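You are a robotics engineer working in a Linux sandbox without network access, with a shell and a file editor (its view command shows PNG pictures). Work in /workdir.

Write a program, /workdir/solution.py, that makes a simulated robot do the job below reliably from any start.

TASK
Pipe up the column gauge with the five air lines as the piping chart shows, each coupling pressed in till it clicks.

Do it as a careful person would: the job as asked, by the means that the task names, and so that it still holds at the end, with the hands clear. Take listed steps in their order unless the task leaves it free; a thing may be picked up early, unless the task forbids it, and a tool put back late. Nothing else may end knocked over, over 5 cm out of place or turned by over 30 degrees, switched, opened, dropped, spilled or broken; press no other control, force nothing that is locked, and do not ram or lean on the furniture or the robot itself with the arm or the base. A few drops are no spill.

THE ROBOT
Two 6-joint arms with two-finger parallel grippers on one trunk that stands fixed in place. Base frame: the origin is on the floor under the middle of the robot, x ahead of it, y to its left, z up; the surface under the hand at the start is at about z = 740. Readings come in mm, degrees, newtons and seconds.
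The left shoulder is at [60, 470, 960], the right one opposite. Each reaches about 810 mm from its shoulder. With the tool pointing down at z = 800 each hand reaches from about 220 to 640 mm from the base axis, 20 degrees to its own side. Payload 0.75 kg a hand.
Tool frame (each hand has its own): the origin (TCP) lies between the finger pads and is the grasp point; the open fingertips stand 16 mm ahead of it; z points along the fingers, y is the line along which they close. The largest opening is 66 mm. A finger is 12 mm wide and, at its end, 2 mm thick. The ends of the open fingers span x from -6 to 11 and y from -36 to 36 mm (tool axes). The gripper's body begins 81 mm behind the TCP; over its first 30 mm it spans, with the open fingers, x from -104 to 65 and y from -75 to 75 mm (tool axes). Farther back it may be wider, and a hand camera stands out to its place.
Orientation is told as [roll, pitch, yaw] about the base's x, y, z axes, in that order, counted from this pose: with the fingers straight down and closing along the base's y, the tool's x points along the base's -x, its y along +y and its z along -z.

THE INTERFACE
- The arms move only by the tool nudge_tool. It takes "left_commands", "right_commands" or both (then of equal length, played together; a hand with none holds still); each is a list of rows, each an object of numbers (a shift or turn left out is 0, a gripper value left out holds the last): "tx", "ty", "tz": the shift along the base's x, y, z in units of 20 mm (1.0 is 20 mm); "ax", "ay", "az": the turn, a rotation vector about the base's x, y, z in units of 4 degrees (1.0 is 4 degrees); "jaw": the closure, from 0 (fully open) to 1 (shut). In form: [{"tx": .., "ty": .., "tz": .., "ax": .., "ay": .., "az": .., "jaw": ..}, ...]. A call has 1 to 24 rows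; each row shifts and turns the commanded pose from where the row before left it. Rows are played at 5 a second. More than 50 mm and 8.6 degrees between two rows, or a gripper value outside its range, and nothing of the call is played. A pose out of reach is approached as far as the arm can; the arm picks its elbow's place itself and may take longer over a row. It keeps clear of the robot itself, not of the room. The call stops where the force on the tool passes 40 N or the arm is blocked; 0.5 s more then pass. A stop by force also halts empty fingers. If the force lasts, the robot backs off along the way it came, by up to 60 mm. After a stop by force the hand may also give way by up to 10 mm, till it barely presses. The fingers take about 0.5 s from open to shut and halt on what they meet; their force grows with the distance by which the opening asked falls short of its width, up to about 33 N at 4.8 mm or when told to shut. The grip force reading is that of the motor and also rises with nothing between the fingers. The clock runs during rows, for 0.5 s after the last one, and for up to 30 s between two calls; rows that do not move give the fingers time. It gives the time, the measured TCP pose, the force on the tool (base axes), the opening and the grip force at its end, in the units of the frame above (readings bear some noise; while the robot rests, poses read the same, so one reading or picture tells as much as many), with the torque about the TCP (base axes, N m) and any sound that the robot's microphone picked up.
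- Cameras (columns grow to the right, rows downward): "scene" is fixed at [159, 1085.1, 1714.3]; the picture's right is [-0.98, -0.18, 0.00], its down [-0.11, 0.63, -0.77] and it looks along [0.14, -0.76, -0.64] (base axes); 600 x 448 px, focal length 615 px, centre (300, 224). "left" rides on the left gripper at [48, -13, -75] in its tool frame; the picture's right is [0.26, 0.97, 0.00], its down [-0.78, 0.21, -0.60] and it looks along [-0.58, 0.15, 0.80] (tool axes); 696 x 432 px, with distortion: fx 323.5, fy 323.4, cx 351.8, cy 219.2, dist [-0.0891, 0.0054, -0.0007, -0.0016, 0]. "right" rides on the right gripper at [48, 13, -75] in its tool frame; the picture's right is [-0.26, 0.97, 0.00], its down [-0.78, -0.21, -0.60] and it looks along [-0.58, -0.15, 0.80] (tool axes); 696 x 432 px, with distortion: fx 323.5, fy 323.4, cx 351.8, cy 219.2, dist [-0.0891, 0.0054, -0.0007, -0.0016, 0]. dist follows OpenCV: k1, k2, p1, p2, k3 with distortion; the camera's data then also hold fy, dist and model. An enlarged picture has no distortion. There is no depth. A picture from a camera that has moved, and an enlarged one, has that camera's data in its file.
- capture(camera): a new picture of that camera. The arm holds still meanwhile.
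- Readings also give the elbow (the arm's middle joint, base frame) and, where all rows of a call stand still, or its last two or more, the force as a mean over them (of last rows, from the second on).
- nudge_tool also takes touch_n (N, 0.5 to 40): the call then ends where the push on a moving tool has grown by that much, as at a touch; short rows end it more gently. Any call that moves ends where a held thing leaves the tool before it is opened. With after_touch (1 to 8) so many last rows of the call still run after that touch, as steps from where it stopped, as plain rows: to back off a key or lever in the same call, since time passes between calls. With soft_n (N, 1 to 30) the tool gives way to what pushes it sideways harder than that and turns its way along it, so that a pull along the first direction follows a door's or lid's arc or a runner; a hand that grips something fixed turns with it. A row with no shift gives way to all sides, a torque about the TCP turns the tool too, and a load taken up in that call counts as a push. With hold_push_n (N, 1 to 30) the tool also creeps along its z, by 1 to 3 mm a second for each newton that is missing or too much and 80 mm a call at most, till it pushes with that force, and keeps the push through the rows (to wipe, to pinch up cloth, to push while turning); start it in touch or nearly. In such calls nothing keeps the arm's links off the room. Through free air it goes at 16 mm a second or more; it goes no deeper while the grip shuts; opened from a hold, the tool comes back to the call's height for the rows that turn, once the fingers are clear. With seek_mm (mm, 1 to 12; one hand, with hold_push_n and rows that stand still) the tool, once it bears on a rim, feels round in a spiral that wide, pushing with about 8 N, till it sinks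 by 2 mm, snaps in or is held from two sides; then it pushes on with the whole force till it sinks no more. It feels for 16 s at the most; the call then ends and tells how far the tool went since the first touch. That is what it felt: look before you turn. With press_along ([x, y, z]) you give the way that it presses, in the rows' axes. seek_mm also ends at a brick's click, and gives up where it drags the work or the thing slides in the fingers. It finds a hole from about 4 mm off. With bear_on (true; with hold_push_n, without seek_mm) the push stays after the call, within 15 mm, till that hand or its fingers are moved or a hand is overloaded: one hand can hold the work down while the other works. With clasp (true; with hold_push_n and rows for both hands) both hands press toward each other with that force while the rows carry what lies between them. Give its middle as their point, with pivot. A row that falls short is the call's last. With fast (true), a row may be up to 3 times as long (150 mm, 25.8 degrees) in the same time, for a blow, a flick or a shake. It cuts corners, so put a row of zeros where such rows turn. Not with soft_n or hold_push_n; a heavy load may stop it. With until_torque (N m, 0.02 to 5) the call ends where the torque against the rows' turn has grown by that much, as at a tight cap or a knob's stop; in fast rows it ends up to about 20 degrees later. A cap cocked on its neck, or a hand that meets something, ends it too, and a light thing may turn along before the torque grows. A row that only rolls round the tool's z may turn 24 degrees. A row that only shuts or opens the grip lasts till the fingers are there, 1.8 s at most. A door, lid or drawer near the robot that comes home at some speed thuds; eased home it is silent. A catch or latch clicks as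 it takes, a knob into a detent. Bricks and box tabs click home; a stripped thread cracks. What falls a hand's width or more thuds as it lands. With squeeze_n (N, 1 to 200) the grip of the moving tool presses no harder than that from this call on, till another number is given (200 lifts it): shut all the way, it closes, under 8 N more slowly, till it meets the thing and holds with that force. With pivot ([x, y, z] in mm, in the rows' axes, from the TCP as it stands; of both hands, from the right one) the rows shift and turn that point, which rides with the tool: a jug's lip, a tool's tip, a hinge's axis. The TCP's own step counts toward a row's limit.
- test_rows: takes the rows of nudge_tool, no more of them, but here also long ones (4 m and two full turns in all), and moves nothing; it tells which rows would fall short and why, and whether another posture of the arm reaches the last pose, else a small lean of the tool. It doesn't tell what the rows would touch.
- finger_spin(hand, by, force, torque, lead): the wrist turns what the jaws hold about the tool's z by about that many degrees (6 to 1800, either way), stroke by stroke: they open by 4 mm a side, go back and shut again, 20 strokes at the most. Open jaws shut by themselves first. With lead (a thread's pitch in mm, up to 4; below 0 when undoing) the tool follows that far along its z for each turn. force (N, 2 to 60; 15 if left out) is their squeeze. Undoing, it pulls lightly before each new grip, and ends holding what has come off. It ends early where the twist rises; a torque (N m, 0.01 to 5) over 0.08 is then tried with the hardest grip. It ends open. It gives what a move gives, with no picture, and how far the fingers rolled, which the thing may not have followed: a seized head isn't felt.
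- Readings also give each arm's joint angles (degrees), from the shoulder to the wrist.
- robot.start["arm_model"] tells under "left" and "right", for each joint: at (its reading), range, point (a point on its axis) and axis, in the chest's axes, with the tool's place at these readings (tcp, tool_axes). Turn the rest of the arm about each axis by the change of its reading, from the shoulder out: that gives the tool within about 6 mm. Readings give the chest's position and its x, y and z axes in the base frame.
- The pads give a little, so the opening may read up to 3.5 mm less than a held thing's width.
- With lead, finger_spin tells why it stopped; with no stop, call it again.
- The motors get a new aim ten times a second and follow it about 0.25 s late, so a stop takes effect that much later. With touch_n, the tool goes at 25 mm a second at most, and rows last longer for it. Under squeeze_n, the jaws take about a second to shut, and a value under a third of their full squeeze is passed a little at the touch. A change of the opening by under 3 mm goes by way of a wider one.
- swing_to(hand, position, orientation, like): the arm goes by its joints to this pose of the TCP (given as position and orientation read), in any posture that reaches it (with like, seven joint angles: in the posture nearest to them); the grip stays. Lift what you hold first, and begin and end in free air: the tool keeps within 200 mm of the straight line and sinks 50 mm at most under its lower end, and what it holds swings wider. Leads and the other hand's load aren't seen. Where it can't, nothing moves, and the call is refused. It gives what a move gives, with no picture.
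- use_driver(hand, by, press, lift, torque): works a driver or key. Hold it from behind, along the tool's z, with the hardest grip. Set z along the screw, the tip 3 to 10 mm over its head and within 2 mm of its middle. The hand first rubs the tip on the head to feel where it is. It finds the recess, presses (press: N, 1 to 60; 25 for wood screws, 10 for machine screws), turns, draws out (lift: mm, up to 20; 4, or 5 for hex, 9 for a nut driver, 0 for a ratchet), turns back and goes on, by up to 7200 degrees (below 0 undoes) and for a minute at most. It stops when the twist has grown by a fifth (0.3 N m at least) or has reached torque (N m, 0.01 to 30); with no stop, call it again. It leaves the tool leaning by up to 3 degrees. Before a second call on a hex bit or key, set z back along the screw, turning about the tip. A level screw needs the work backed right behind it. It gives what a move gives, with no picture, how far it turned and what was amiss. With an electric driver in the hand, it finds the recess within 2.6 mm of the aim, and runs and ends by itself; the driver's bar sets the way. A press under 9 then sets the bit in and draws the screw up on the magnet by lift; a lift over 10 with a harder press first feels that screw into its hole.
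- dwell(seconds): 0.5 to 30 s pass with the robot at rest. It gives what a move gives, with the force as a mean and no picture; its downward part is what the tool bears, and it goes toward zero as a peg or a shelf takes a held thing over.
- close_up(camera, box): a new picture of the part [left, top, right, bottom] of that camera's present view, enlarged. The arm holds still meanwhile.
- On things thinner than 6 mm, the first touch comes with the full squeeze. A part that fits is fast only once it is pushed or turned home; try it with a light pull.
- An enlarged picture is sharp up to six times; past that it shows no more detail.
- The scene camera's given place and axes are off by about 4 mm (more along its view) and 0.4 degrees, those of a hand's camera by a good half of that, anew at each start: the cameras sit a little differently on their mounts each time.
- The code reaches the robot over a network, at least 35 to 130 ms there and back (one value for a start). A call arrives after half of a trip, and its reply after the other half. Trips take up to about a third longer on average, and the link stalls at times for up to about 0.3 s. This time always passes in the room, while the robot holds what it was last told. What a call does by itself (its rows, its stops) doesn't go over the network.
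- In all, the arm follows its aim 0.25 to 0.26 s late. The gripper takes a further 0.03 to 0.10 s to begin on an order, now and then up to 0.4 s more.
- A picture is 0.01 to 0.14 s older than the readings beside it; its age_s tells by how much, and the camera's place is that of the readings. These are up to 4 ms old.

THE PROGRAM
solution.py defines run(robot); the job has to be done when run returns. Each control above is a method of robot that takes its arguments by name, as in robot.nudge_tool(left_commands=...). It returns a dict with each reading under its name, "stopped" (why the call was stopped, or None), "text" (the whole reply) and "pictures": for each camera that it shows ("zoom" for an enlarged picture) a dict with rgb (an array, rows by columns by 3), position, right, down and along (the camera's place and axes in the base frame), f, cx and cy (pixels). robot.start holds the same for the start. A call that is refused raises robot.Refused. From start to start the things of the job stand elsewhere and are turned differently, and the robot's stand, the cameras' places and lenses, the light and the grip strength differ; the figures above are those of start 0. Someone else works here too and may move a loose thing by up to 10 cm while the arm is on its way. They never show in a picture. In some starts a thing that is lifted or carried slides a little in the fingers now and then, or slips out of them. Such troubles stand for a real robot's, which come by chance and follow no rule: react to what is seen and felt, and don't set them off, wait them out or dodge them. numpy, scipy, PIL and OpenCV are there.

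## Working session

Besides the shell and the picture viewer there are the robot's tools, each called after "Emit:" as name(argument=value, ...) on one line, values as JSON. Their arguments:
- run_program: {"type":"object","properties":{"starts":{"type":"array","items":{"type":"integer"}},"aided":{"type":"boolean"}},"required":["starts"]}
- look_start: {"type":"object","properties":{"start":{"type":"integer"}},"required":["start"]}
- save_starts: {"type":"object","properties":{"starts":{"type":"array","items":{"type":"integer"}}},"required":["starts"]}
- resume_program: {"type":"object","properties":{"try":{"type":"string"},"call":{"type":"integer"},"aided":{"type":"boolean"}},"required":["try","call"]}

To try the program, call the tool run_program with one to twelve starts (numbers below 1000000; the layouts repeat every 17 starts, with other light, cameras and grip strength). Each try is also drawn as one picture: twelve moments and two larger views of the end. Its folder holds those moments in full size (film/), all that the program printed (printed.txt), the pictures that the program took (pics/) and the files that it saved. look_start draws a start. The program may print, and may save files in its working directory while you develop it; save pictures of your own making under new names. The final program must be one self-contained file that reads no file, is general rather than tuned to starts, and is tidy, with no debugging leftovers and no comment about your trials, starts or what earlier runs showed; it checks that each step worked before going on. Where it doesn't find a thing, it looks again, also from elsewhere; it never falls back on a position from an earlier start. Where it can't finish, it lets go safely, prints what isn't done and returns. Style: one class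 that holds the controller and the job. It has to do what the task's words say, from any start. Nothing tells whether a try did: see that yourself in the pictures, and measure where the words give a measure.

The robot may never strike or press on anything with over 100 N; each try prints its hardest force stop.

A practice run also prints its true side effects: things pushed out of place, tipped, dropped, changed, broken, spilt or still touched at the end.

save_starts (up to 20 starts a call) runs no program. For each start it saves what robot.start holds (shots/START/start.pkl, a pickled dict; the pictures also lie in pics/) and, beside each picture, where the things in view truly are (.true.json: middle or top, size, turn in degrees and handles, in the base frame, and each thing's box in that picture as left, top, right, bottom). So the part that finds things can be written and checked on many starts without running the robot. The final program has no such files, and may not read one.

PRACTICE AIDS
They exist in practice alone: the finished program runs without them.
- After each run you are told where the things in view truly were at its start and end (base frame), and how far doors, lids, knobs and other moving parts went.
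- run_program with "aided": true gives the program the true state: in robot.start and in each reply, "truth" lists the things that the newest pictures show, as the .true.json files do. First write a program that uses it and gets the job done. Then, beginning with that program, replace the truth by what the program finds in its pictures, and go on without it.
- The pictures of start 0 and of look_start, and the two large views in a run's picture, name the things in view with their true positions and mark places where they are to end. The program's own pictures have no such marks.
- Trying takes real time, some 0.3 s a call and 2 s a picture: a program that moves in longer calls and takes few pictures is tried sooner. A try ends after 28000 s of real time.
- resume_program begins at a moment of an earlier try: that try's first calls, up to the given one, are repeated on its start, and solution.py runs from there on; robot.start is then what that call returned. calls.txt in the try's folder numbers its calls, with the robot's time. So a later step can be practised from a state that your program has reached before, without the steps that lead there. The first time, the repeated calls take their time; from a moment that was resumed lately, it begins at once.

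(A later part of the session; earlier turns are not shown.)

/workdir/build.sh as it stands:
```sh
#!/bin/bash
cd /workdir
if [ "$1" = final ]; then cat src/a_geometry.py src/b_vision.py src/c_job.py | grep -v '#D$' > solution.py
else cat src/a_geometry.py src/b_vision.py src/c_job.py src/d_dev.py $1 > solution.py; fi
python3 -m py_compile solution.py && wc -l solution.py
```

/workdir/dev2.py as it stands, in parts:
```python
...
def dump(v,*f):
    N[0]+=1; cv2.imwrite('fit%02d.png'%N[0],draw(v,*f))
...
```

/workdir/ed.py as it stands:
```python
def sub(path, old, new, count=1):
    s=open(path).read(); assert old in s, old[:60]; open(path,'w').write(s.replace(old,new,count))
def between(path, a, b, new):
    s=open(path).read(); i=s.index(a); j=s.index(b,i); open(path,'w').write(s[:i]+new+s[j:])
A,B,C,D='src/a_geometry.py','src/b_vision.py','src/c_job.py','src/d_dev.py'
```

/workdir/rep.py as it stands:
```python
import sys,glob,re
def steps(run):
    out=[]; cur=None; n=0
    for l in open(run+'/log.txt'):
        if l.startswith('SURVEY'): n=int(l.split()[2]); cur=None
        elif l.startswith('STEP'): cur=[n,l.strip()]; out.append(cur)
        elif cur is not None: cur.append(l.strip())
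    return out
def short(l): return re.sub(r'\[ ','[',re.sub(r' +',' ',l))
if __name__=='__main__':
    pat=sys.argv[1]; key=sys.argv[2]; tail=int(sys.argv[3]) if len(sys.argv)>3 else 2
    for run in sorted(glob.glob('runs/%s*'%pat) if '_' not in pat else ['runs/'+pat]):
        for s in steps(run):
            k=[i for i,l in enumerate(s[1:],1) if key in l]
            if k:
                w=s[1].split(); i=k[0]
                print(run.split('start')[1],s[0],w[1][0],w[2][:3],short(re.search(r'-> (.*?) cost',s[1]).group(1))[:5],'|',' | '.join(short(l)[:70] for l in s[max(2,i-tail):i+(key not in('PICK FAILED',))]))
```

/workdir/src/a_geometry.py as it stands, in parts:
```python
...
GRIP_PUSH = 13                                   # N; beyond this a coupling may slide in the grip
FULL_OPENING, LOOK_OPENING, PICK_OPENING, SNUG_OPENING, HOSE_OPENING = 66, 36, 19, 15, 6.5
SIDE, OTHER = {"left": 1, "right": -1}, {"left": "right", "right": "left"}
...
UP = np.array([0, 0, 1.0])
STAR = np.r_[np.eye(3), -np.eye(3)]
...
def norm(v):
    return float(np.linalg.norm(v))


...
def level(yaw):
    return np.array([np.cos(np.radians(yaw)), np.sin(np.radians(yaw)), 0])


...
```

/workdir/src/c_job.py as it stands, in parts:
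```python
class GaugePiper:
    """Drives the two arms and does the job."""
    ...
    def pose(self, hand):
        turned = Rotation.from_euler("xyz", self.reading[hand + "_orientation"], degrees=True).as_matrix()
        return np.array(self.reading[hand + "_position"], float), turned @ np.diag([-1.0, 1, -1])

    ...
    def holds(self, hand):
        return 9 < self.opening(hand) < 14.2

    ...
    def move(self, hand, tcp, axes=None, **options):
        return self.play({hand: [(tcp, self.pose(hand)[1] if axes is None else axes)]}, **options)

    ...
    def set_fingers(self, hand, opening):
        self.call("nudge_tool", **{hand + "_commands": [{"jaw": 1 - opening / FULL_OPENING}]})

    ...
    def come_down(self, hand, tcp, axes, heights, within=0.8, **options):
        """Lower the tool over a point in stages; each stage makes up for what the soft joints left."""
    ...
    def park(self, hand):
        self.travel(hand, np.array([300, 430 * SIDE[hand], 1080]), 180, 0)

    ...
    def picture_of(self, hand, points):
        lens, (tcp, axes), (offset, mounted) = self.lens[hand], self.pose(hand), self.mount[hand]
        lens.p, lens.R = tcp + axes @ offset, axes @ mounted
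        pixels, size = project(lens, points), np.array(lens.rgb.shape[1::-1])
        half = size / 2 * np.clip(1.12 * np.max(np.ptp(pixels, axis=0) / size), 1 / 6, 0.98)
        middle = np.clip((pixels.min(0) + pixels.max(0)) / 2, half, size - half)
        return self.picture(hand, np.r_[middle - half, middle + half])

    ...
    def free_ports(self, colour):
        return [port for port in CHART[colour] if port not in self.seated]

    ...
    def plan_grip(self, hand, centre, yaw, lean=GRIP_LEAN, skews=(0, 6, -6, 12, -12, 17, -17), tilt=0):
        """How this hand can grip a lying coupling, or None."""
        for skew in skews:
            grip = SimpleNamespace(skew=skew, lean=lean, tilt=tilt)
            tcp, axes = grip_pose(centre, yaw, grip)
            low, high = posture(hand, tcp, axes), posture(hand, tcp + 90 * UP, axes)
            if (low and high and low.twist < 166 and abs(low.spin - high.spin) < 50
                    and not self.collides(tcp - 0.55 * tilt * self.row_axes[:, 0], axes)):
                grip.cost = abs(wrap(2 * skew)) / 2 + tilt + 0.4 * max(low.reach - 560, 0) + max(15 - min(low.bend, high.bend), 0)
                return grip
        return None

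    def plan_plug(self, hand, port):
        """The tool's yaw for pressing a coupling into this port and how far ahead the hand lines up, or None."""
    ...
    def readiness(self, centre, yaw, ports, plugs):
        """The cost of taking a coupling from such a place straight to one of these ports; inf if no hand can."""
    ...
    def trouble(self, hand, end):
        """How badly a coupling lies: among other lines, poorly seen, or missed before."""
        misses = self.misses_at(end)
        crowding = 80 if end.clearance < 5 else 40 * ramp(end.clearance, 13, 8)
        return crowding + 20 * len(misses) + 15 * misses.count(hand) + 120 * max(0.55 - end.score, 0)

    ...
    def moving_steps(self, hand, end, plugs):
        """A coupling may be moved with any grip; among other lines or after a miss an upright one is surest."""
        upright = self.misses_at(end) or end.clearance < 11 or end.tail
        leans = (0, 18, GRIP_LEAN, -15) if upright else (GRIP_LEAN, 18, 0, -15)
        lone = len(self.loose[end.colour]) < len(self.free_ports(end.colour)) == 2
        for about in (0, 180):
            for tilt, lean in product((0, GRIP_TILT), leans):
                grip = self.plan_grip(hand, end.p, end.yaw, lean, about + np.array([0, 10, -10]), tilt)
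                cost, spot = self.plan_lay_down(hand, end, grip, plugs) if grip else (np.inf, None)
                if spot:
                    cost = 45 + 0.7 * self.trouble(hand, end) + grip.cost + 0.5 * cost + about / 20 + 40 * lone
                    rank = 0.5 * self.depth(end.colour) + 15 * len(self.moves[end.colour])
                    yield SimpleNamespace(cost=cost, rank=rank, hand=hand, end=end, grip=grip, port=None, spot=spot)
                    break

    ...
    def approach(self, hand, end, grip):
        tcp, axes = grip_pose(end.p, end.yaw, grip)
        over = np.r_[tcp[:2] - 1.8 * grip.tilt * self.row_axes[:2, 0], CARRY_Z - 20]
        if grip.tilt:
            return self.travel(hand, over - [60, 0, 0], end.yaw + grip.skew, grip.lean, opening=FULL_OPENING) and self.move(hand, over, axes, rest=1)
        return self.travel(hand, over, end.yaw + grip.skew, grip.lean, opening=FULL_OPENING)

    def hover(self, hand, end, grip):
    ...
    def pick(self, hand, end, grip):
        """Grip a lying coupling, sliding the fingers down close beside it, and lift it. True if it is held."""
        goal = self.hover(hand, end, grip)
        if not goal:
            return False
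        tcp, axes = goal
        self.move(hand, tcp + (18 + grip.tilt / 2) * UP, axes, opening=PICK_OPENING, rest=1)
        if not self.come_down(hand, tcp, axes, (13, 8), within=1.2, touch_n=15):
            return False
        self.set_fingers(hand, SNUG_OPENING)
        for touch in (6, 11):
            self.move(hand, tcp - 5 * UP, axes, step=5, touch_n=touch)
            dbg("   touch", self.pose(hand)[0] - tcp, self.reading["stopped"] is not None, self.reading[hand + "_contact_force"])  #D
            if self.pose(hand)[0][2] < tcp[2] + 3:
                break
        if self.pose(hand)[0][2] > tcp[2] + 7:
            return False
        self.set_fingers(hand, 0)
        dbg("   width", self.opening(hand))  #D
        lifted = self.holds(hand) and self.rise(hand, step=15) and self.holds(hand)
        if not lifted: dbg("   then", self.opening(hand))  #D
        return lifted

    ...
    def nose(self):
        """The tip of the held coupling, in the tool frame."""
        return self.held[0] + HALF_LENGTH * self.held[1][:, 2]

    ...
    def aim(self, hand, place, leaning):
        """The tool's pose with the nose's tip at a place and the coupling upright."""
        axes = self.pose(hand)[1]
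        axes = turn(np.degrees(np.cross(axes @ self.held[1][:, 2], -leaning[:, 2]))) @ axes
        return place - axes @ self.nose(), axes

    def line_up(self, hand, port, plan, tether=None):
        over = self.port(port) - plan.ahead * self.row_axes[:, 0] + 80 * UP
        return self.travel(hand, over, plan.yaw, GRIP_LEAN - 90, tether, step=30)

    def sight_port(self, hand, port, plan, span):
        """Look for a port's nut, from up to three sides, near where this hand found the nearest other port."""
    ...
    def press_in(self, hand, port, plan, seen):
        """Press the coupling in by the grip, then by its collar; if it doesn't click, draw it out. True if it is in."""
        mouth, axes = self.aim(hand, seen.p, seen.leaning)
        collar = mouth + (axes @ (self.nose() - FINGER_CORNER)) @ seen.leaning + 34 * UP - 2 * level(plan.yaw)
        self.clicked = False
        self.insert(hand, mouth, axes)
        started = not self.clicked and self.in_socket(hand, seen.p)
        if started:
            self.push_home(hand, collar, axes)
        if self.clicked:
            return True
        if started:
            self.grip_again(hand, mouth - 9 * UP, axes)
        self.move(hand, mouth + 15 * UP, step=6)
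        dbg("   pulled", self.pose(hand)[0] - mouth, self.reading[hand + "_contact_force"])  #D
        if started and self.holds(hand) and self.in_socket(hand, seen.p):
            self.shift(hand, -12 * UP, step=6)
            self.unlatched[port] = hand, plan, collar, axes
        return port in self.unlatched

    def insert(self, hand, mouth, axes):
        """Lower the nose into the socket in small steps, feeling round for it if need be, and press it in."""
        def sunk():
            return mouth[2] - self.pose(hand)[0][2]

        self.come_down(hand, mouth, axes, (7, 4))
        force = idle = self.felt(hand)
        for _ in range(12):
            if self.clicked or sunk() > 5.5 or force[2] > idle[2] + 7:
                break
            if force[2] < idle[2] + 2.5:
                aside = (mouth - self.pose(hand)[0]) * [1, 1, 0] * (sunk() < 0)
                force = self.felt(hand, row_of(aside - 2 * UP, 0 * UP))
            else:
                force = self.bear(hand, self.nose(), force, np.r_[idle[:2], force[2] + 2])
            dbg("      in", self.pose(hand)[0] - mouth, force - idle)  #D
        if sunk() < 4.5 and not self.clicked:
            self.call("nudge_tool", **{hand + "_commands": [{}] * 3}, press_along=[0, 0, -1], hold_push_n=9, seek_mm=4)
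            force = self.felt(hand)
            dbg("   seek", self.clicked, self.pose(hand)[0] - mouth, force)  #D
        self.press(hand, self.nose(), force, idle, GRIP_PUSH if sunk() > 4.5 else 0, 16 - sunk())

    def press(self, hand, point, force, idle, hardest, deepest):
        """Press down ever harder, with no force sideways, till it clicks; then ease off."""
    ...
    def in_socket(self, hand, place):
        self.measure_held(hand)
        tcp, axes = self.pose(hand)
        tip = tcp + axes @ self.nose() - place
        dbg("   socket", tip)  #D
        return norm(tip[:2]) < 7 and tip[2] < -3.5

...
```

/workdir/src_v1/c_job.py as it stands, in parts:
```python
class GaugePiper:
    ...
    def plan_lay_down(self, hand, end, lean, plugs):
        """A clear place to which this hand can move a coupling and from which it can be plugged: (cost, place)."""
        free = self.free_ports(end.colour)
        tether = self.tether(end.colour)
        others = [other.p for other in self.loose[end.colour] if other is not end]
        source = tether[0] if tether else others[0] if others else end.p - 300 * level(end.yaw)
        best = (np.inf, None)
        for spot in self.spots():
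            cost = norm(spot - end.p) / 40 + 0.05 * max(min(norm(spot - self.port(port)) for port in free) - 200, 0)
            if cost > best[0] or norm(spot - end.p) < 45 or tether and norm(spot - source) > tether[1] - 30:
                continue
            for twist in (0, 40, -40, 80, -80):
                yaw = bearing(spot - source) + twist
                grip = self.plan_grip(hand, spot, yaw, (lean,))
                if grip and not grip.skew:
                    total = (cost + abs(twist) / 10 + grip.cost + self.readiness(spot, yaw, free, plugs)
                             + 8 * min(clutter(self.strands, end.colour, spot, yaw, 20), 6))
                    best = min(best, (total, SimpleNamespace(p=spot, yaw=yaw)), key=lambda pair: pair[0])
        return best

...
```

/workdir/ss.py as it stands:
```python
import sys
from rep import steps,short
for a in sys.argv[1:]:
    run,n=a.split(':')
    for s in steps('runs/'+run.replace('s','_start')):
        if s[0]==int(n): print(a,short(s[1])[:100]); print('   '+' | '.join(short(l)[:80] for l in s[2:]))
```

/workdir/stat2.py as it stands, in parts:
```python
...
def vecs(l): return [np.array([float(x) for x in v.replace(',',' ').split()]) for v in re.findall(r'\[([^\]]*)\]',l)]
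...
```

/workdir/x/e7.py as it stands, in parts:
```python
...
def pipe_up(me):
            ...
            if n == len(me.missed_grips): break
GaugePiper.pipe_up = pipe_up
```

View /workdir/v/m.jpg

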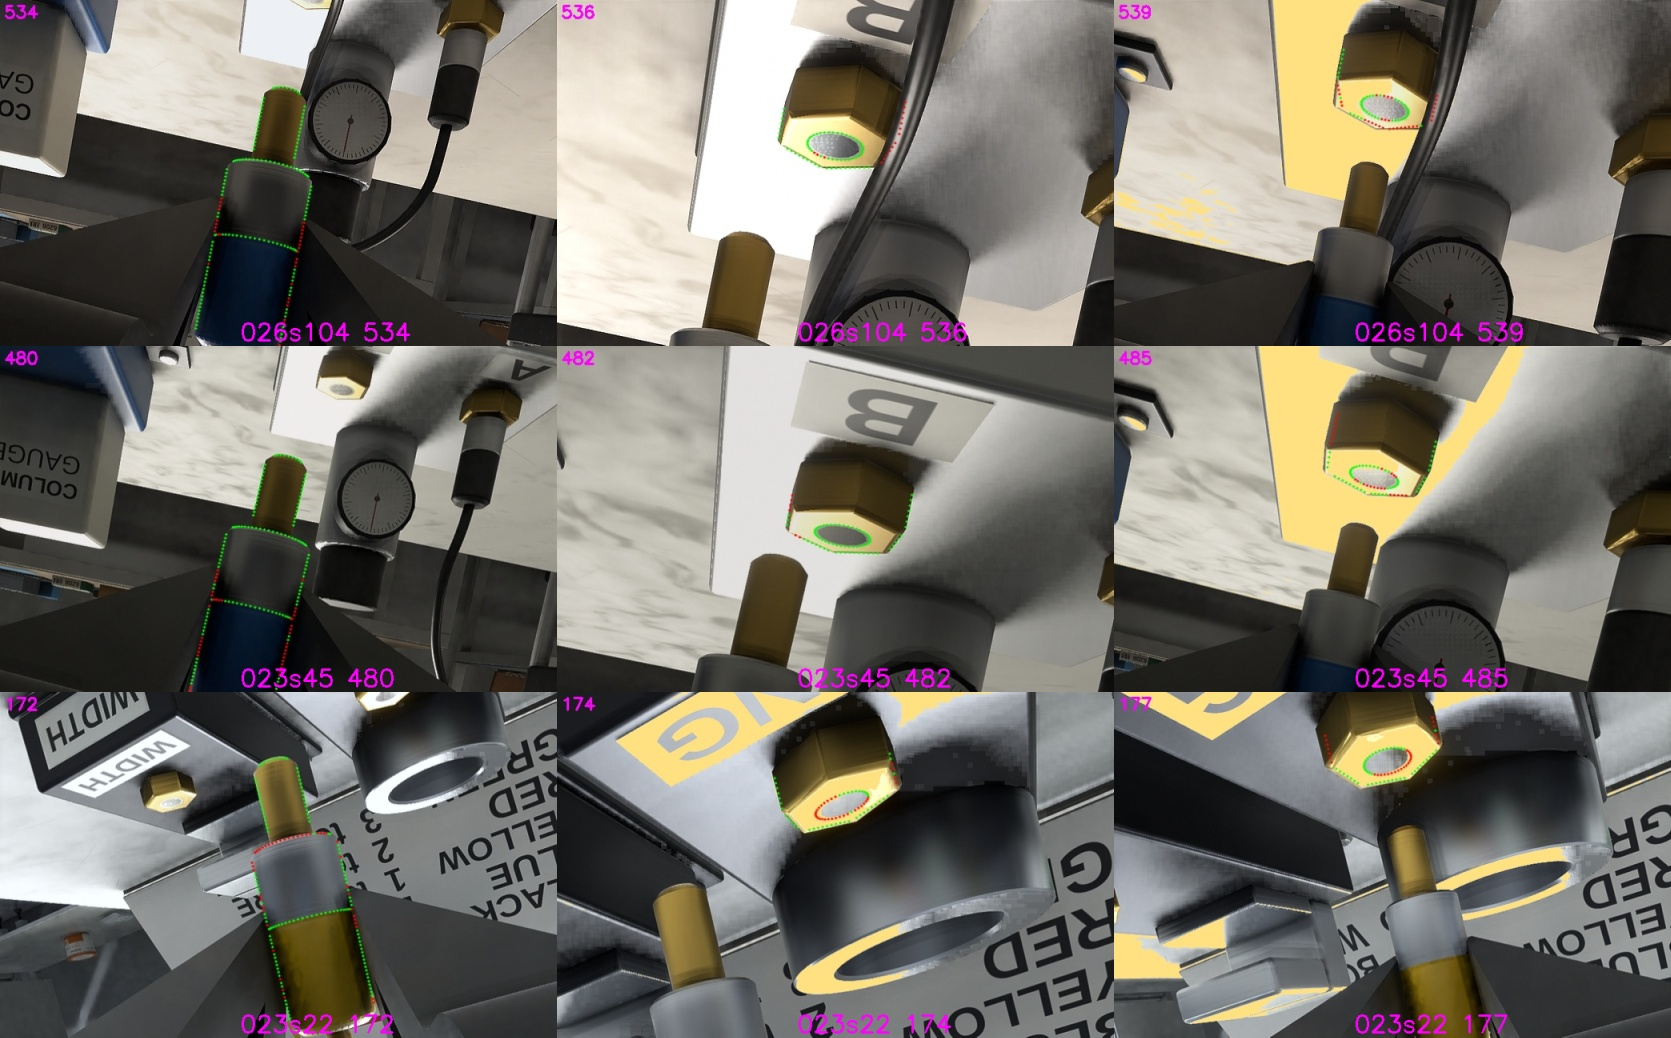

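```bash
cd /workdir && python3 ss.py 026s105:975 026s112:203 026s102:168 026s102:82; cat > stat3.py <<'EOF'
import glob,re,numpy as np,sys
from rep import steps
from stat2v import vecs
np.set_printoptions(precision=1,suppress=True)
for run in sorted(sum([glob.glob('runs/%s*'%p) for p in sys.argv[1:]],[])):
    for s in steps(run):
        L=s[2:]
        for i,l in enumerate(L):
            if l.startswith('seek'):
                az=float(re.search(r'az (\S+)',s[1]).group(1)); c,sn=np.cos(np.radians(az)),np.sin(np.radians(az)); R=np.array([[c,sn,0],[-sn,c,0],[0,0,1]])
                a=vecs(L[i-1])[0]; b=vecs(l)[0]
                rest=L[i:]; j=next((k for k,x in enumerate(rest) if x.startswith(('nut','swept','pulled'))),len(rest))
                ok=any(x.startswith(('press True','seek True')) for x in rest[:j])
                nuts=[x.split()[1] for x in L[:i] if x.startswith('nut')]
                print(run[5:],s[0],'contact',R@a,'end',R@b,'ok' if ok else 'FAIL',nuts[-2:])
EOF
echo "import re,numpy as np
def vecs(l): return [np.array([float(x) for x in v.replace(',',' ').split()]) for v in re.findall(r'\[([^\]]*)\]',l)]" > stat2v.py; python3 stat3.py 021 022 023 026; cat nutset.py | head -20; ls *.pkl v/*.pkl 2>/dev/null | head; ls runs/*/pics 2>/dev/null | wc -l
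```

```text
026s105:975 STEP left blue [339.8 -4.9] -> B cost 13.6 rank 0 lean 33 skew 12 tilt 0 tail 0 az 4.7 ahead 130 dra
   lying 1.00 [1.9 -3.5 0. ] | fit 0.82 [1.3 0.2 4.5] -0.6 | down miss [0. -0.6 0.3] 0 | fit 0.82 [0.6 2.7 0.1] 0.1 | down miss [-0.9 -0.7 -2.8] 1 | touch [2.2 -0.3 7. ] True [0.7, -1.4, 2.2] | touch [0.7 1.6 2.6] False [-3.3, 1.8, 1.8] | width 12.9 | held 0.60 [5.5 -0.9 20.6] [-1.2 63.4 1. ] | nut 0.99 [2.5 3. 0.5] [4.1 -0.1 -1.6] | port off [3.4 11.3 -5.2] [2. 1.4 -0.8] | down miss [0.9 1.5 0.9] 0 | drift 0.65 [0.1 -0.1 -0.4] [-0.2 -0.3 -0. ] | nut 0.96 [0.6 0.2 0.3] [4. 0.1 -2.2] | down miss [-0.6 -0.5 0.8] 0 | in [1.2 -0. 3.7] [1.9 -1.3 0.2] | in [0.8 -0.5 1.6] [2.4 -1.7 -0.2] | in [0.9 0.2 0. ] [2.5 -1.8 -0.2] | in [0.3 0.1 -2.3] [2.9 -1.3 -0.1] | in [0.5 -0.1 -2.7] [2.8 -1.4 0.7] | in [0.5 0.2 -3.8] [2. -1. 2.] | in [0.4 0.1 -4.7] [0.7 -0.4 3.2] | in [0.6 0.3 -5.3] [0.5 -0.5 4.3] | in [0.4 0.5 -5.8] [1.4 -0.3 5.1] | pr [-0.7 0.6 -2.3] [0.8 -0.2 7.2] | pr [-0.7 0.6 -2.4] [-1.5 1.2 11.5] | pr [-1.1 1. -6.9] [0.6 -0.3 12.6] | STOP call 1014 stopped in row 4 (left hand): the held thing left the tool; the c | pr [-6.5 0.5 -20.1] [0.7 -0.7 9.6] | press False 4 [-6.5 0.5 -20.1] [0.7 -0.7 9.6] | held 0.19 [3.9 -4.7 13.8] [-0.5 63.3 0.3] | socket [-6. 1. -25.3] | down miss [0.1 -0.8 -3.1] 3 | down miss [-0.9 0.6 -1.7] 3 | top [1.4 -1.3 2.2] [0.5 0.4 6.1] | pr [-0.2 1.6 -2. ] [-0.1 0.5 10.3] | pr [-1.4 1.9 -6. ] [0.2 -0.5 11.5] | press True 2 [-1.4 1.9 -6. ] [0.2 -0.5 11.5]
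026s112:203 STEP right red [339.5 -148.1] -> 2 cost 0.0 rank 18 lean 33 skew 0 tilt 0 tail 0 az 0.4 ahead 130 dr
   lying 1.00 [2.1 -6.9 0. ] | fit 0.93 [-0.5 -0.9 -9.3] -0.5 | down miss [-1.3 1.2 2.9] 1 | fit 0.78 [-3.4 7.7 3. ] 1.3 | down miss [-0.6 -0.2 -1.2] 0 | touch [-1.1 0.3 1.9] True [1.9, 0.0, 2.4] | width 12.8 | held 0.73 [4.7 -0.3 15.5] [-1.7 56.4 0.8] | nut 1.00 [-4.7 -6.7 1.5] [-1.1 -3.6 2.4] | port off [3.9 18.8 5.3] [-5.3 -7.4 -0. ] | down miss [-0.9 -0.6 0.4] 0 | drift 0.70 [-0.3 -0.1 0.4] [0.4 -0.4 -0. ] | nut 0.94 [0.8 0.8 0.8] [-1. -3.9 2.3] | down miss [0.5 0.2 2.4] 3 | in [-0.2 -0. 1.9] [-0.4 -0.4 0.5] | in [0.2 0.1 2.3] [0.3 -0.4 0.7] | in [0.1 -0.2 0.5] [-0.3 -0.6 1.1] | in [0. -0.2 -1.6] [-0.1 -0. 1. ] | in [0.4 -0. -2.1] [-0.1 -0.9 2.4] | in [0.6 0.1 -3.7] [-1. -1.2 3.5] | in [0.5 -0. -4. ] [1.4 0.9 4.2] | in [0.6 -0. -4.6] [0.5 1. 4.8] | in [0.6 0.1 -6.1] [3.4 2.2 4.5] | pr [0.2 0. -2.1] [0.8 0.5 8.4] | pr [0.1 0. -2.8] [0.6 0.3 12.5] | pr [0.2 -0.2 -4.8] [2.5 0.8 14.6] | press False 3 [0.2 -0.2 -4.8] [2.5 0.8 14.6]
026s102:168 STEP left red [349.6 232.5] -> 2 cost 1.2 rank 14.2 lean 33 skew 0 tilt 0 tail 0 az -9.6 ahead 130 d
   lying 0.84 [4.3 -0.2 0. ] | fit 0.93 [0.3 -1. 0.5] -3.6 | down miss [0.4 -0.1 0.8] 1 | fit 0.93 [-0.4 2. -0.8] 0.8 | down miss [0.6 -0.6 0.2] 0 | touch [1. -1.4 -3. ] False [0.0, 0.2, 1.7] | width 12.4 | held 0.74 [11.2 -0.4 14. ] [0.3 66.8 -0.2] | nut 0.92 [-3.9 -4.9 -3.6] [-4.7 2.9 4.3] | port off [8.9 6. -3.9] [-2.3 -4.8 -1.6] | down miss [0.8 1.3 0.7] 0 | drift 0.76 [0.1 0. -0.5] [-0.4 -0.8 0. ] | nut 0.95 [-0.6 -0.9 0.7] [-4.7 2.9 4.4] | down miss [-0.1 -0.1 2.3] 3 | in [0.1 0.4 1.4] [-1.6 2.1 1.2] | in [0.1 0.5 1.3] [-2.3 3.1 1.7] | in [0.3 0.6 0.8] [-3. 3.8 2.1] | in [0.3 0.6 -2.1] [-3.5 5.3 2.3] | in [0.1 0.1 -2.4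] [-4.1 4.9 3. ] | in [-0.4 0.1 -3.6] [-0.7 1.7 4.3] | in [-0.2 0.1 -4.7] [1.3 -0.8 5.5] | in [-0.3 0.2 -5.4] [1.2 -1.1 6.8] | in [-1. 0.4 -7.1] [1.7 -1.2 6.9] | pr [0.1 -0.4 -1.4] [2.5 -2.2 9.5] | pr [0.1 -0.3 -2.2] [3.1 -3.6 11.8] | pr [0.3 -0.4 -5.2] [1.8 -1.6 14.1] | press False 3 [0.3 -0.4 -5.2] [1.8 -1.6 14.1]
026s102:82 STEP right green [269.6 -3. ] -> WIDTH cost 24.0 rank 20.6 lean 33 skew 0 tilt 0 tail 0 az -19.6 ahe
   lying 1.00 [8. 1.6 0. ] | fit 0.89 [-0.2 0.1 4.1] -0.7 | down miss [-0.5 0.5 -1. ] 0 | fit 0.79 [2.2 2.2 0.9] -0.1 | down miss [-0.7 0.3 1.1] 3 | touch [-1.3 -0.7 -1.7] False [-1.0, -0.5, 1.2] | width 12.8 | held 0.69 [5.4 2.2 14.7] [-0.1 55.4 0. ] | nut 0.78 [-1.7 -2. 4.5] [1.5 -2.5 -2.2] | port off [7.1 -3.3 -3.1] [-2.7 -0.8 2.8] | down miss [0. -1.5 1. ] 0 | drift 0.74 [-0.1 0. 0.4] [0.2 0.7 -0. ] | nut 0.80 [-0.6 1. 1.6] [2.8 -2.5 -2.8] | down miss [0.2 0.3 -0.8] 0 | in [-0.6 -1.3 1.8] [-0.3 0.1 -0.2] | in [-1.6 -2. -1. ] [-1.5 -0.7 0.1] | in [-1.4 -2.1 -1.5] [-2.8 -0.5 3. ] | in [-1.2 -2.3 -1.9] [-2. -0.3 6. ] | in [-1.2 -2.3 -1.9] [-0.3 0. 9.7] | seek False [-2. -2.1 -3.2] [-0.2 1.2 10.4] | press False 0 [0. 0. 0.] [-0.2 1.2 10.4] | held 0.74 [4.3 2.2 13.7] [-0.6 63. 0.4] | socket [-4.6 -1.1 -1.4] | pulled [-3.8 -4.1 3.4] [1.1, 0.8, -3.0] | held 0.71 [5.2 2.6 11.8] [-0.1 60.4 0. ] | down miss [1.1 0.6 -1.4] 2 | drift 0.81 [0.1 0. -0.1] [-0. 0.6 0. ] | nut 0.91 [2.2 -0.3 -0.7] [1.7 -2.4 -3. ] | down miss [0.3 0.1 2.7] 3 | in [-0.5 -0.3 1.3] [-0.7 -0.3 1. ] | in [-0.3 -0.2 1.4] [-1. -0.5 2.4] | in [-0.4 -0.2 0.1] [-1.5 -0.6 3.1] | in [-0.6 -0.2 -1.3] [-0.7 0.1 3.8] | in [-0.4 -0.1 -1.6] [0.2 0. 4.7] | in [-0.3 -0. -1.8] [2.5 0.6 6.1] | in [-0.3 0.1 -1.8] [3.9 0.7 5.8] | in [0.4 0.3 -2. ] [0.5 -0. 6.7] | in [0.3 0.3 -3.2] [3.7 0. 5. ] | in [0.3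 0.3 -3.4] [2.8 -0.7 5.3] | in [0.6 0.3 -5.7] [0.1 -0.9 6.2] | pr [-0.2 -0.1 -1.6] [3.7 0.6 6.8] | pr [-0.1 0. -2. ] [0.8 0.5 8.5] | pr [0.1 0. -3. ] [1.7 0.6 11.5] | pr [0.2 -0.1 -3.5] [3.6 0.5 12.8] | pr [0. 0.1 -6.1] [5.9 0.5 11. ] | press True 5 [0. 0.1 -6.1] [5.9 0.5 11. ]
021_start1 28 contact [-0.8  0.6 -1.1] end [ 2.3 -2.7 -8.4] FAIL ['0.64', '0.94']
021_start12 298 contact [-4.7 -3.8  0. ] end [-1.6 -3.6 -3.4] FAIL ['0.76', '0.69']
021_start7 162 contact [1.8 0.3 0.5] end [-0.  -0.8 -6.6] ok ['0.93', '0.85']
022_start1 28 contact [-0.3  0.2 -1. ] end [-1.4 -1.7 -9. ] ok ['0.77', '0.94']
022_start18 28 contact [ 1.1 -1.6 -2.3] end [ 0.3 -1.3 -9.1] ok ['1.00', '0.91']
022_start18 122 contact [ 0.7  1.  -1.8] end [ 0.8 -0.4 -8.4] ok ['0.83', '0.82']
022_start5 25 contact [-0.4 -1.6 -0.5] end [ 0.1  1.5 -7.2] ok ['0.82', '0.86']
022_start9 25 contact [ 1.7  1.6 -0.8] end [ 1.1  2.8 -3.5] FAIL ['0.81', '0.78']
022_start9 25 contact [-0.4 -2.6  0. ] end [ 1.9  1.6 -7.5] ok ['0.78', '0.88']
023_start10 510 contact [ 1.3 -0.8  0.1] end [ 2.8  1.2 -8.8] ok ['0.44', '0.95']
023_start10 574 contact [ 0.3  0.5 -0.3] end [ -1.8   1.1 -10. ] ok ['0.92', '0.86']
023_start13 25 contact [-0.6 -0.  -1.9] end [-0.4 -0.8 -8.8] ok ['0.99', '0.91']
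023_start13 106 contact [-0.4 -0.6 -3. ] end [ -0.1  -1.2 -11.6] ok ['1.00', '1.00']
023_start13 281 contact [ 2.2  1.6 -0.9] end [-2.2 -2.4 -9.4] ok ['0.78', '0.65']
023_start13 367 contact [ 0.3  1.8 -1.5] end [-1.6 -1.  -9.5] ok ['0.90', '0.97']
023_start13 542 contact [ 1.3  0.7 -0.7] end [-0.6 -0.7 -9. ] ok ['1.00', '0.92']
023_start14 333 contact [-0.8 -0.2 -0.3] end [ -4.7  -5.3 -10.6] FAIL ['0.79', '0.72']
023_start14 724 contact [ 2.6  0.9 -0.2] end [-0.1 -3.6 -8.6] ok ['0.72', '0.84']
023_start14 815 contact [ 0.2 -1.3 -0.7] end [ 4.3  0.9 -5.8] ok ['1.00', '0.67']
023_start15 196 contact [ 1.  -0.8  0.1] end [-0.2 -0.5 -8.6] ok ['0.99', '0.99']
023_start15 288 contact [-0.4 -0.5 -0.8] end [-1.   0.3 -7.4] ok ['0.99', '0.99']
023_start15 606 contact [ 0.9 -0.3 -3.9] end [ 1.  -0.9 -9.5] ok ['0.44', '0.62']
023_start15 701 contact [0.5 0.2 0.1] end [-0.8 -0.8 -7.3] ok ['0.99', '0.87']
023_start16 25 contact [-1.4  0.  -4.2] end [ -0.8   0.6 -13.9] ok ['0.79', '0.83']
023_start16 133 contact [ 0.9 -0.8 -1.7] end [ 0.2  0.1 -8.2] ok ['1.00', '1.00']
023_start16 334 contact [ 1.6 -1.1 -0.5] end [ 3.5 -0.3 -7. ] ok ['1.00', '0.94']
023_start16 658 contact [ 0.4  1.4 -0.7] end [ 0.4  0.2 -7.5] ok ['0.99', '0.96']
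023_start16 743 contact [ 0.1  1.1 -1.5] end [ 2.9  0.8 -8.7] ok ['0.84', '0.97']
023_start22 25 contact [-1.1  0.3 -1.5] end [-0.8 -0.7 -9.2] ok ['1.00', '1.00']
023_start22 155 contact [0.1 1.1 2.9] end [-0.7  2.  -3.1] FAIL ['0.59', '0.60']
023_start22 835 contact [-0.3 -1.7 -1.7] end [ 2.4  1.  -9. ] ok ['1.00', '0.99']
023_start22 939 contact [0.3 0.7 1.3] end [-0.5 -1.4 -7.7] ok ['0.43', '0.76']
023_start26 203 contact [-0.5 -0.4 -3.6] end [ -0.7  -0.4 -13.1] ok ['0.99', '0.77']
023_start26 321 contact [ 1.3  1.6 -0.2] end [-0.5 -2.1 -9. ] ok ['0.86', '0.94']
023_start26 552 contact [ 1.2  1.4 -0.1] end [-0.7 -0.9 -8.4] ok ['0.76', '0.73']
023_start35 85 contact [-0.9 -0.  -1.7] end [-0.4 -1.  -9.1] ok ['1.00', '1.00']
023_start35 556 contact [-1.  -2.3 -1.4] end [ 4.5 -0.  -8.4] ok ['0.85', '0.96']
023_start35 713 contact [-0.3  0.6 -2.6] end [-1.3 -0.5 -9.3] ok ['0.78', '0.89']
023_start36 108 contact [-0.5 -0.5 -3.9] end [ -0.6  -1.6 -13.5] ok ['0.82', '0.89']
023_start36 297 contact [ 2.2  1.2 -1.5] end [ 0.1 -2.3 -9.6] ok ['0.80', '0.60']
023_start36 377 contact [ 1.7 -0.2 -0.2] end [ 1.2  2.1 -6.9] ok ['1.00', '0.99']
023_start37 167 contact [-0.1 -0.8 -2.5] end [ 3.7 -0.5 -5.5] FAIL ['0.95', '0.96']
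023_start37 903 contact [-0.2  0.3 -4. ] end [  1.   0. -12.] ok ['1.00', '1.00']
023_start45 464 contact [-0.  -0.8  2.4] end [10.1  6.9 -6.8] FAIL ['0.92', '0.70']
023_start45 558 contact [0.9 1.2 0. ] end [-1.9 -0.2 -8.7] ok ['0.80', '0.87']
023_start46 107 contact [-0.3 -0.6 -1.9] end [-0.5  0.3 -8.6] ok ['0.89', '0.92']
026_start102 82 contact [-0.4 -2.6 -1.9] end [-1.2 -2.6 -3.2] FAIL ['0.78', '0.80']
026_start102 386 contact [-0.4  0.9  0.3] end [-3.2  1.3 -6.7] ok ['0.78', '0.79']
026_start103 461 contact [-1.2 -0.1  0.8] end [-1.8 -0.8 -6.1] ok ['0.56', '0.63']
026_start104 518 contact [ 1.9 -1.8  2.7] end [10.   3.7 -6.9] FAIL ['0.80', '0.58']
026_start105 360 contact [-0.3 -0.6 -1.9] end [ 2.7  1.1 -7.8] ok ['1.00', '0.94']
026_start107 25 contact [-0.2 -1.5 -1.6] end [-1.1 -1.5 -8.8] ok ['1.00', '1.00']
026_start107 134 contact [ 1.8  0.7 -2.7] end [ 1.5  1.2 -9.3] ok ['0.87', '0.86']
026_start107 271 contact [ 0.4  0.7 -1.4] end [-1.1  0.7 -8.5] ok ['0.77', '0.90']
026_start107 413 contact [-0.1 -0.8  1.5] end [-4.8 -1.4 -6.3] ok ['0.70', '0.82']
026_start108 463 contact [ 0.7  1.9 -0.8] end [-1.1 -0.1 -8.9] ok ['0.69', '0.73']
026_start109 136 contact [ 1.  -1.6 -1.2] end [ -0.6  -0.6 -10.2] ok ['0.95', '0.96']
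026_start110 25 contact [ 1.1 -0.7  0.5] end [-1.6 -1.1 -7.8] ok ['0.97', '1.00']
026_start110 556 contact [-0.5  1.2  0.4] end [ 1.  -0.8 -6.5] ok ['0.95', '0.92']
026_start111 25 contact [ 1.1 -2.4 -0.6] end [ 4.9  0.3 -6. ] ok ['1.00', '0.97']
026_start111 138 contact [ 0.8 -0.5 -1.5] end [ 1.   0.7 -8.5] ok ['0.96', '0.94']
026_start111 482 contact [-3.6 -6.1 -1. ] end [  0.2   0.1 -10.1] ok ['0.74', '0.85']
026_start111 661 contact [ 0.3  1.  -2.5] end [ -1.3   0.1 -10. ] ok ['0.76', '0.86']
026_start112 144 contact [0.3 0.5 0. ] end [-1.   0.2 -8. ] ok ['0.91', '0.94']
026_start112 373 contact [-0.8 -0.5  1.9] end [ 1.4  0.  -4.9] ok ['0.45', '0.95']
026_start112 458 contact [-0.1  0.7 -0.7] end [-1.3  0.7 -8. ] ok ['0.64', '0.99']
026_start114 25 contact [ 0.9  0.2 -1.6] end [ 0.5  0.6 -9.4] ok ['0.99', '0.96']
026_start114 393 contact [-0.1  1.7 -0.7] end [ -2.2  -0.7 -10.5] ok ['0.99', '0.87']
026_start114 578 contact [ 0.3  0.7 -0.8] end [ 0.2  0.  -8. ] ok ['0.75', '0.77']
026_start114 721 contact [ 1.2 -1.8 -1.5] end [ 1.  -0.9 -8.5] ok ['0.97', '0.96']
from lab import *
from multiprocessing import Pool
import sys
def one(run):
    out=[]; V=views(run); st=state(run)
    # last looks: a fit picture whose close-up is followed by the insertion
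    hand=None; ns=sorted(int(os.path.basename(f)[3:-4]) for f in glob.glob(run+'/fit*.jpg')); steps=[]; n=0
    for l in open(run+'/log.txt'):
        if l.startswith('SURVEY'): n=int(l.split()[2])
        if l.startswith('STEP'): steps.append((n,l.split()[1],l.split()[2],l.split('->')[1].split()[0]))
    for c in ns:
        s=[s for s in steps if s[0]<c]
        if not s or s[-1][3] not in S.PORTS or c not in V: continue
        _,hand,col,port=s[-1]; v=load(V[c],st['mount'],hand)
        if abs(v.axes[2,0])<.4 and 0: continue
        tip=v.tcp+v.axes@(S.NOMINAL_HOLD[0]+21.5*S.NOMINAL_HOLD[1][:,2]); P=st['row_origin']+S.PORTS[port]*st['row_axes'][:,1]
        if np.linalg.norm((tip-P)[:2])>22 or not -2<tip[2]-P[2]<25 or (v.axes@S.NOMINAL_HOLD[1][:,2])[2]>-.9: continue
        nut=S.fit_nut(v,tip-11*S.UP,st['row_axes'],9)
        if nut.share>.55 and (tip-nut.p)[2]>4: out.append(NS(run=run,c=c,f=V[c],hand=hand,col=col,port=port,p=nut.p,R=nut.R,share=nut.share,mount=st['mount']))
    return out
v/al.pkl
v/nuts.pkl
v/state000.pkl
v/state001.pkl
v/state002.pkl
v/state003.pkl
v/state004.pkl
v/state005.pkl
v/state008.pkl
v/state009.pkl
0
```

```bash
cd /workdir && python3 - <<'EOF'
from ed import *
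# entered / started
sub(C, """        self.insert(hand, mouth, axes)
        started = not self.clicked and self.in_socket(hand, seen.p)
""", """        entered = self.insert(hand, mouth, axes)
        started = entered and not self.clicked and (not self.holds(hand) or self.in_socket(hand, seen.p))
""")
sub(C, '''        """Lower the nose into the socket in small steps, feeling round for it if need be, and press it in."""''',
       '''        """Lower the nose into the socket, feeling round for it if need be, and press. False if it didn't enter."""''')
sub(C, """        if sunk() < 4.5 and not self.clicked:
""", """        if -2.3 < sunk() < 4.5 and not self.clicked:
""")
sub(C, """        self.press(hand, self.nose(), force, idle, GRIP_PUSH if sunk() > 4.5 else 0, 16 - sunk())
""", """        entered = sunk() > 4.5 and norm((mouth - self.pose(hand)[0])[:2]) < 6.5
        self.press(hand, self.nose(), force, idle, GRIP_PUSH if entered else 0, 16 - sunk())
        return entered
""")
sub(C, "return norm(tip[:2]) < 7 and tip[2] < -3.5", "return norm(tip[:2]) < 7 and tip[2] < -5")
# planner: no use in moving an end that lies well
sub(C, """        lone = len(self.loose[end.colour]) < len(self.free_ports(end.colour)) == 2
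""", """        free = self.free_ports(end.colour)
        lone = len(self.loose[end.colour]) < len(free) == 2
        needless = not end.tail and self.readiness(end.p, end.yaw, free, plugs) + self.trouble(hand, end) < 20
""")
sub(C, "about / 20 + 40 * lone", "about / 20 + 60 * (lone or needless)")
# side approach
sub(C, """        self.move(hand, tcp + (18 + grip.tilt / 2) * UP, axes, opening=PICK_OPENING, rest=1)
""", """        if grip.tilt:
            self.come_down(hand, tcp - 12 * self.row_axes[:, 0], axes, (30, 18), within=2.5, touch_n=10)
        self.move(hand, tcp + 18 * UP, axes, opening=PICK_OPENING, rest=1)
""")
sub(C, "tcp - 0.55 * tilt * self.row_axes[:, 0]", "tcp - 0.9 * tilt * self.row_axes[:, 0]")
EOF
grep -n "def fit_nut" -A14 src/b_vision.py; grep -n "def align" -B2 -A14 src/c_job.py | head -5
```

```text
429:def fit_nut(view, place, axes, span):
430-    """Fit a nut near a place; if it fits badly, try also with glare taken for brass."""
431-    depths = np.linspace(-span, span, 3 * int(span / 10 + 1)).reshape(3, -1)
432-    groups = [[(place + depth * unit(place - view.p), axes) for depth in group] for group in depths]
433-    fits = []
434-    for rgb in (view.rgb, np.where(view.rgb.min(2, keepdims=True) > 215, np.uint8([255, 225, 130]), view.rgb)):
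435-        fits.append(best_fit(variant(view, rgb=rgb), nut_outline, groups, span, (10, 10, 10, 6, 6, 10)))
436-        if fits[0].share > 0.75:
437-            break
438-    return max(fits, key=lambda fit: fit.share)
439-
440-
441-def hose_at_nut(view, nut, tip):
442-    """How much it looks as if a hose ran over a nut: a long curve with an edge on each side, from 0 to 1."""
443-    scale = view.f[0] / ((nut.p - view.p) @ view.R[:, 2])
665-        return None
666-
667:    def align(self, hand, ports):
668-        """Learn how far off the hand is in the posture for pressing, at a port that can't be taken for another."""
669-        for port in ports:
```

```bash
cd /workdir && python3 - <<'EOF'
from ed import *
sub(C, "axes, (30, 18), within=2.5, touch_n=10)", "axes, (30, 18), within=2.5, opening=PICK_OPENING)")
s=open('x/e7.py').read()
s=s.replace("GaugePiper.pipe_up = pipe_up","""def looks(me):
    out = []
    for hand, ports in (('left', ('BLOW', 'A', 'B', 'AIR', '1')), ('right', ('BORE', '3', '2', 'RING', 'WIDTH'))):
        me.park(OTHER[hand]); me.set_fingers(hand, 13)
        for port in ports:
            plan = me.plan_plug(hand, port)
            if not plan or not me.line_up(hand, port, plan): continue
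            seen = me.sight_port(hand, port, plan, 35 if not me.port_offsets[hand] else 15)
            if seen:
                me.port_offsets[hand][port] = seen.p - me.port(port)
                frame = np.array([level(plan.yaw), level(plan.yaw + 90), UP]).T
                for stand in ((33, 16, 24), (0, 0, 11), (8, -14, 14), (8, 14, 14)):
                    me.come_down(hand, *me.aim(hand, seen.p + frame @ stand, seen.leaning), (7, 0), within=2.5)
                    tcp, axes = me.pose(hand)
                    view = me.picture_of(hand, np.r_[seen.p - 3 * UP + 15 * STAR, tcp + axes @ me.held[0] + 5 * STAR] if stand[0] < 20 else seen.p - 3 * UP + 25 * STAR)
                    out.append(dict(port=port, stand=stand, view=vars(view), place=seen.p, leaning=seen.leaning, axes=me.row_axes))
            me.line_up(hand, port, plan)
    pickle.dump(out, open('looks.pkl', 'wb'))
    pipe_up(me)
GaugePiper.pipe_up = looks""")
open('x/e8.py','w').write(s)
EOF
./build.sh x/e8.py
```

```text
1613 solution.py
```

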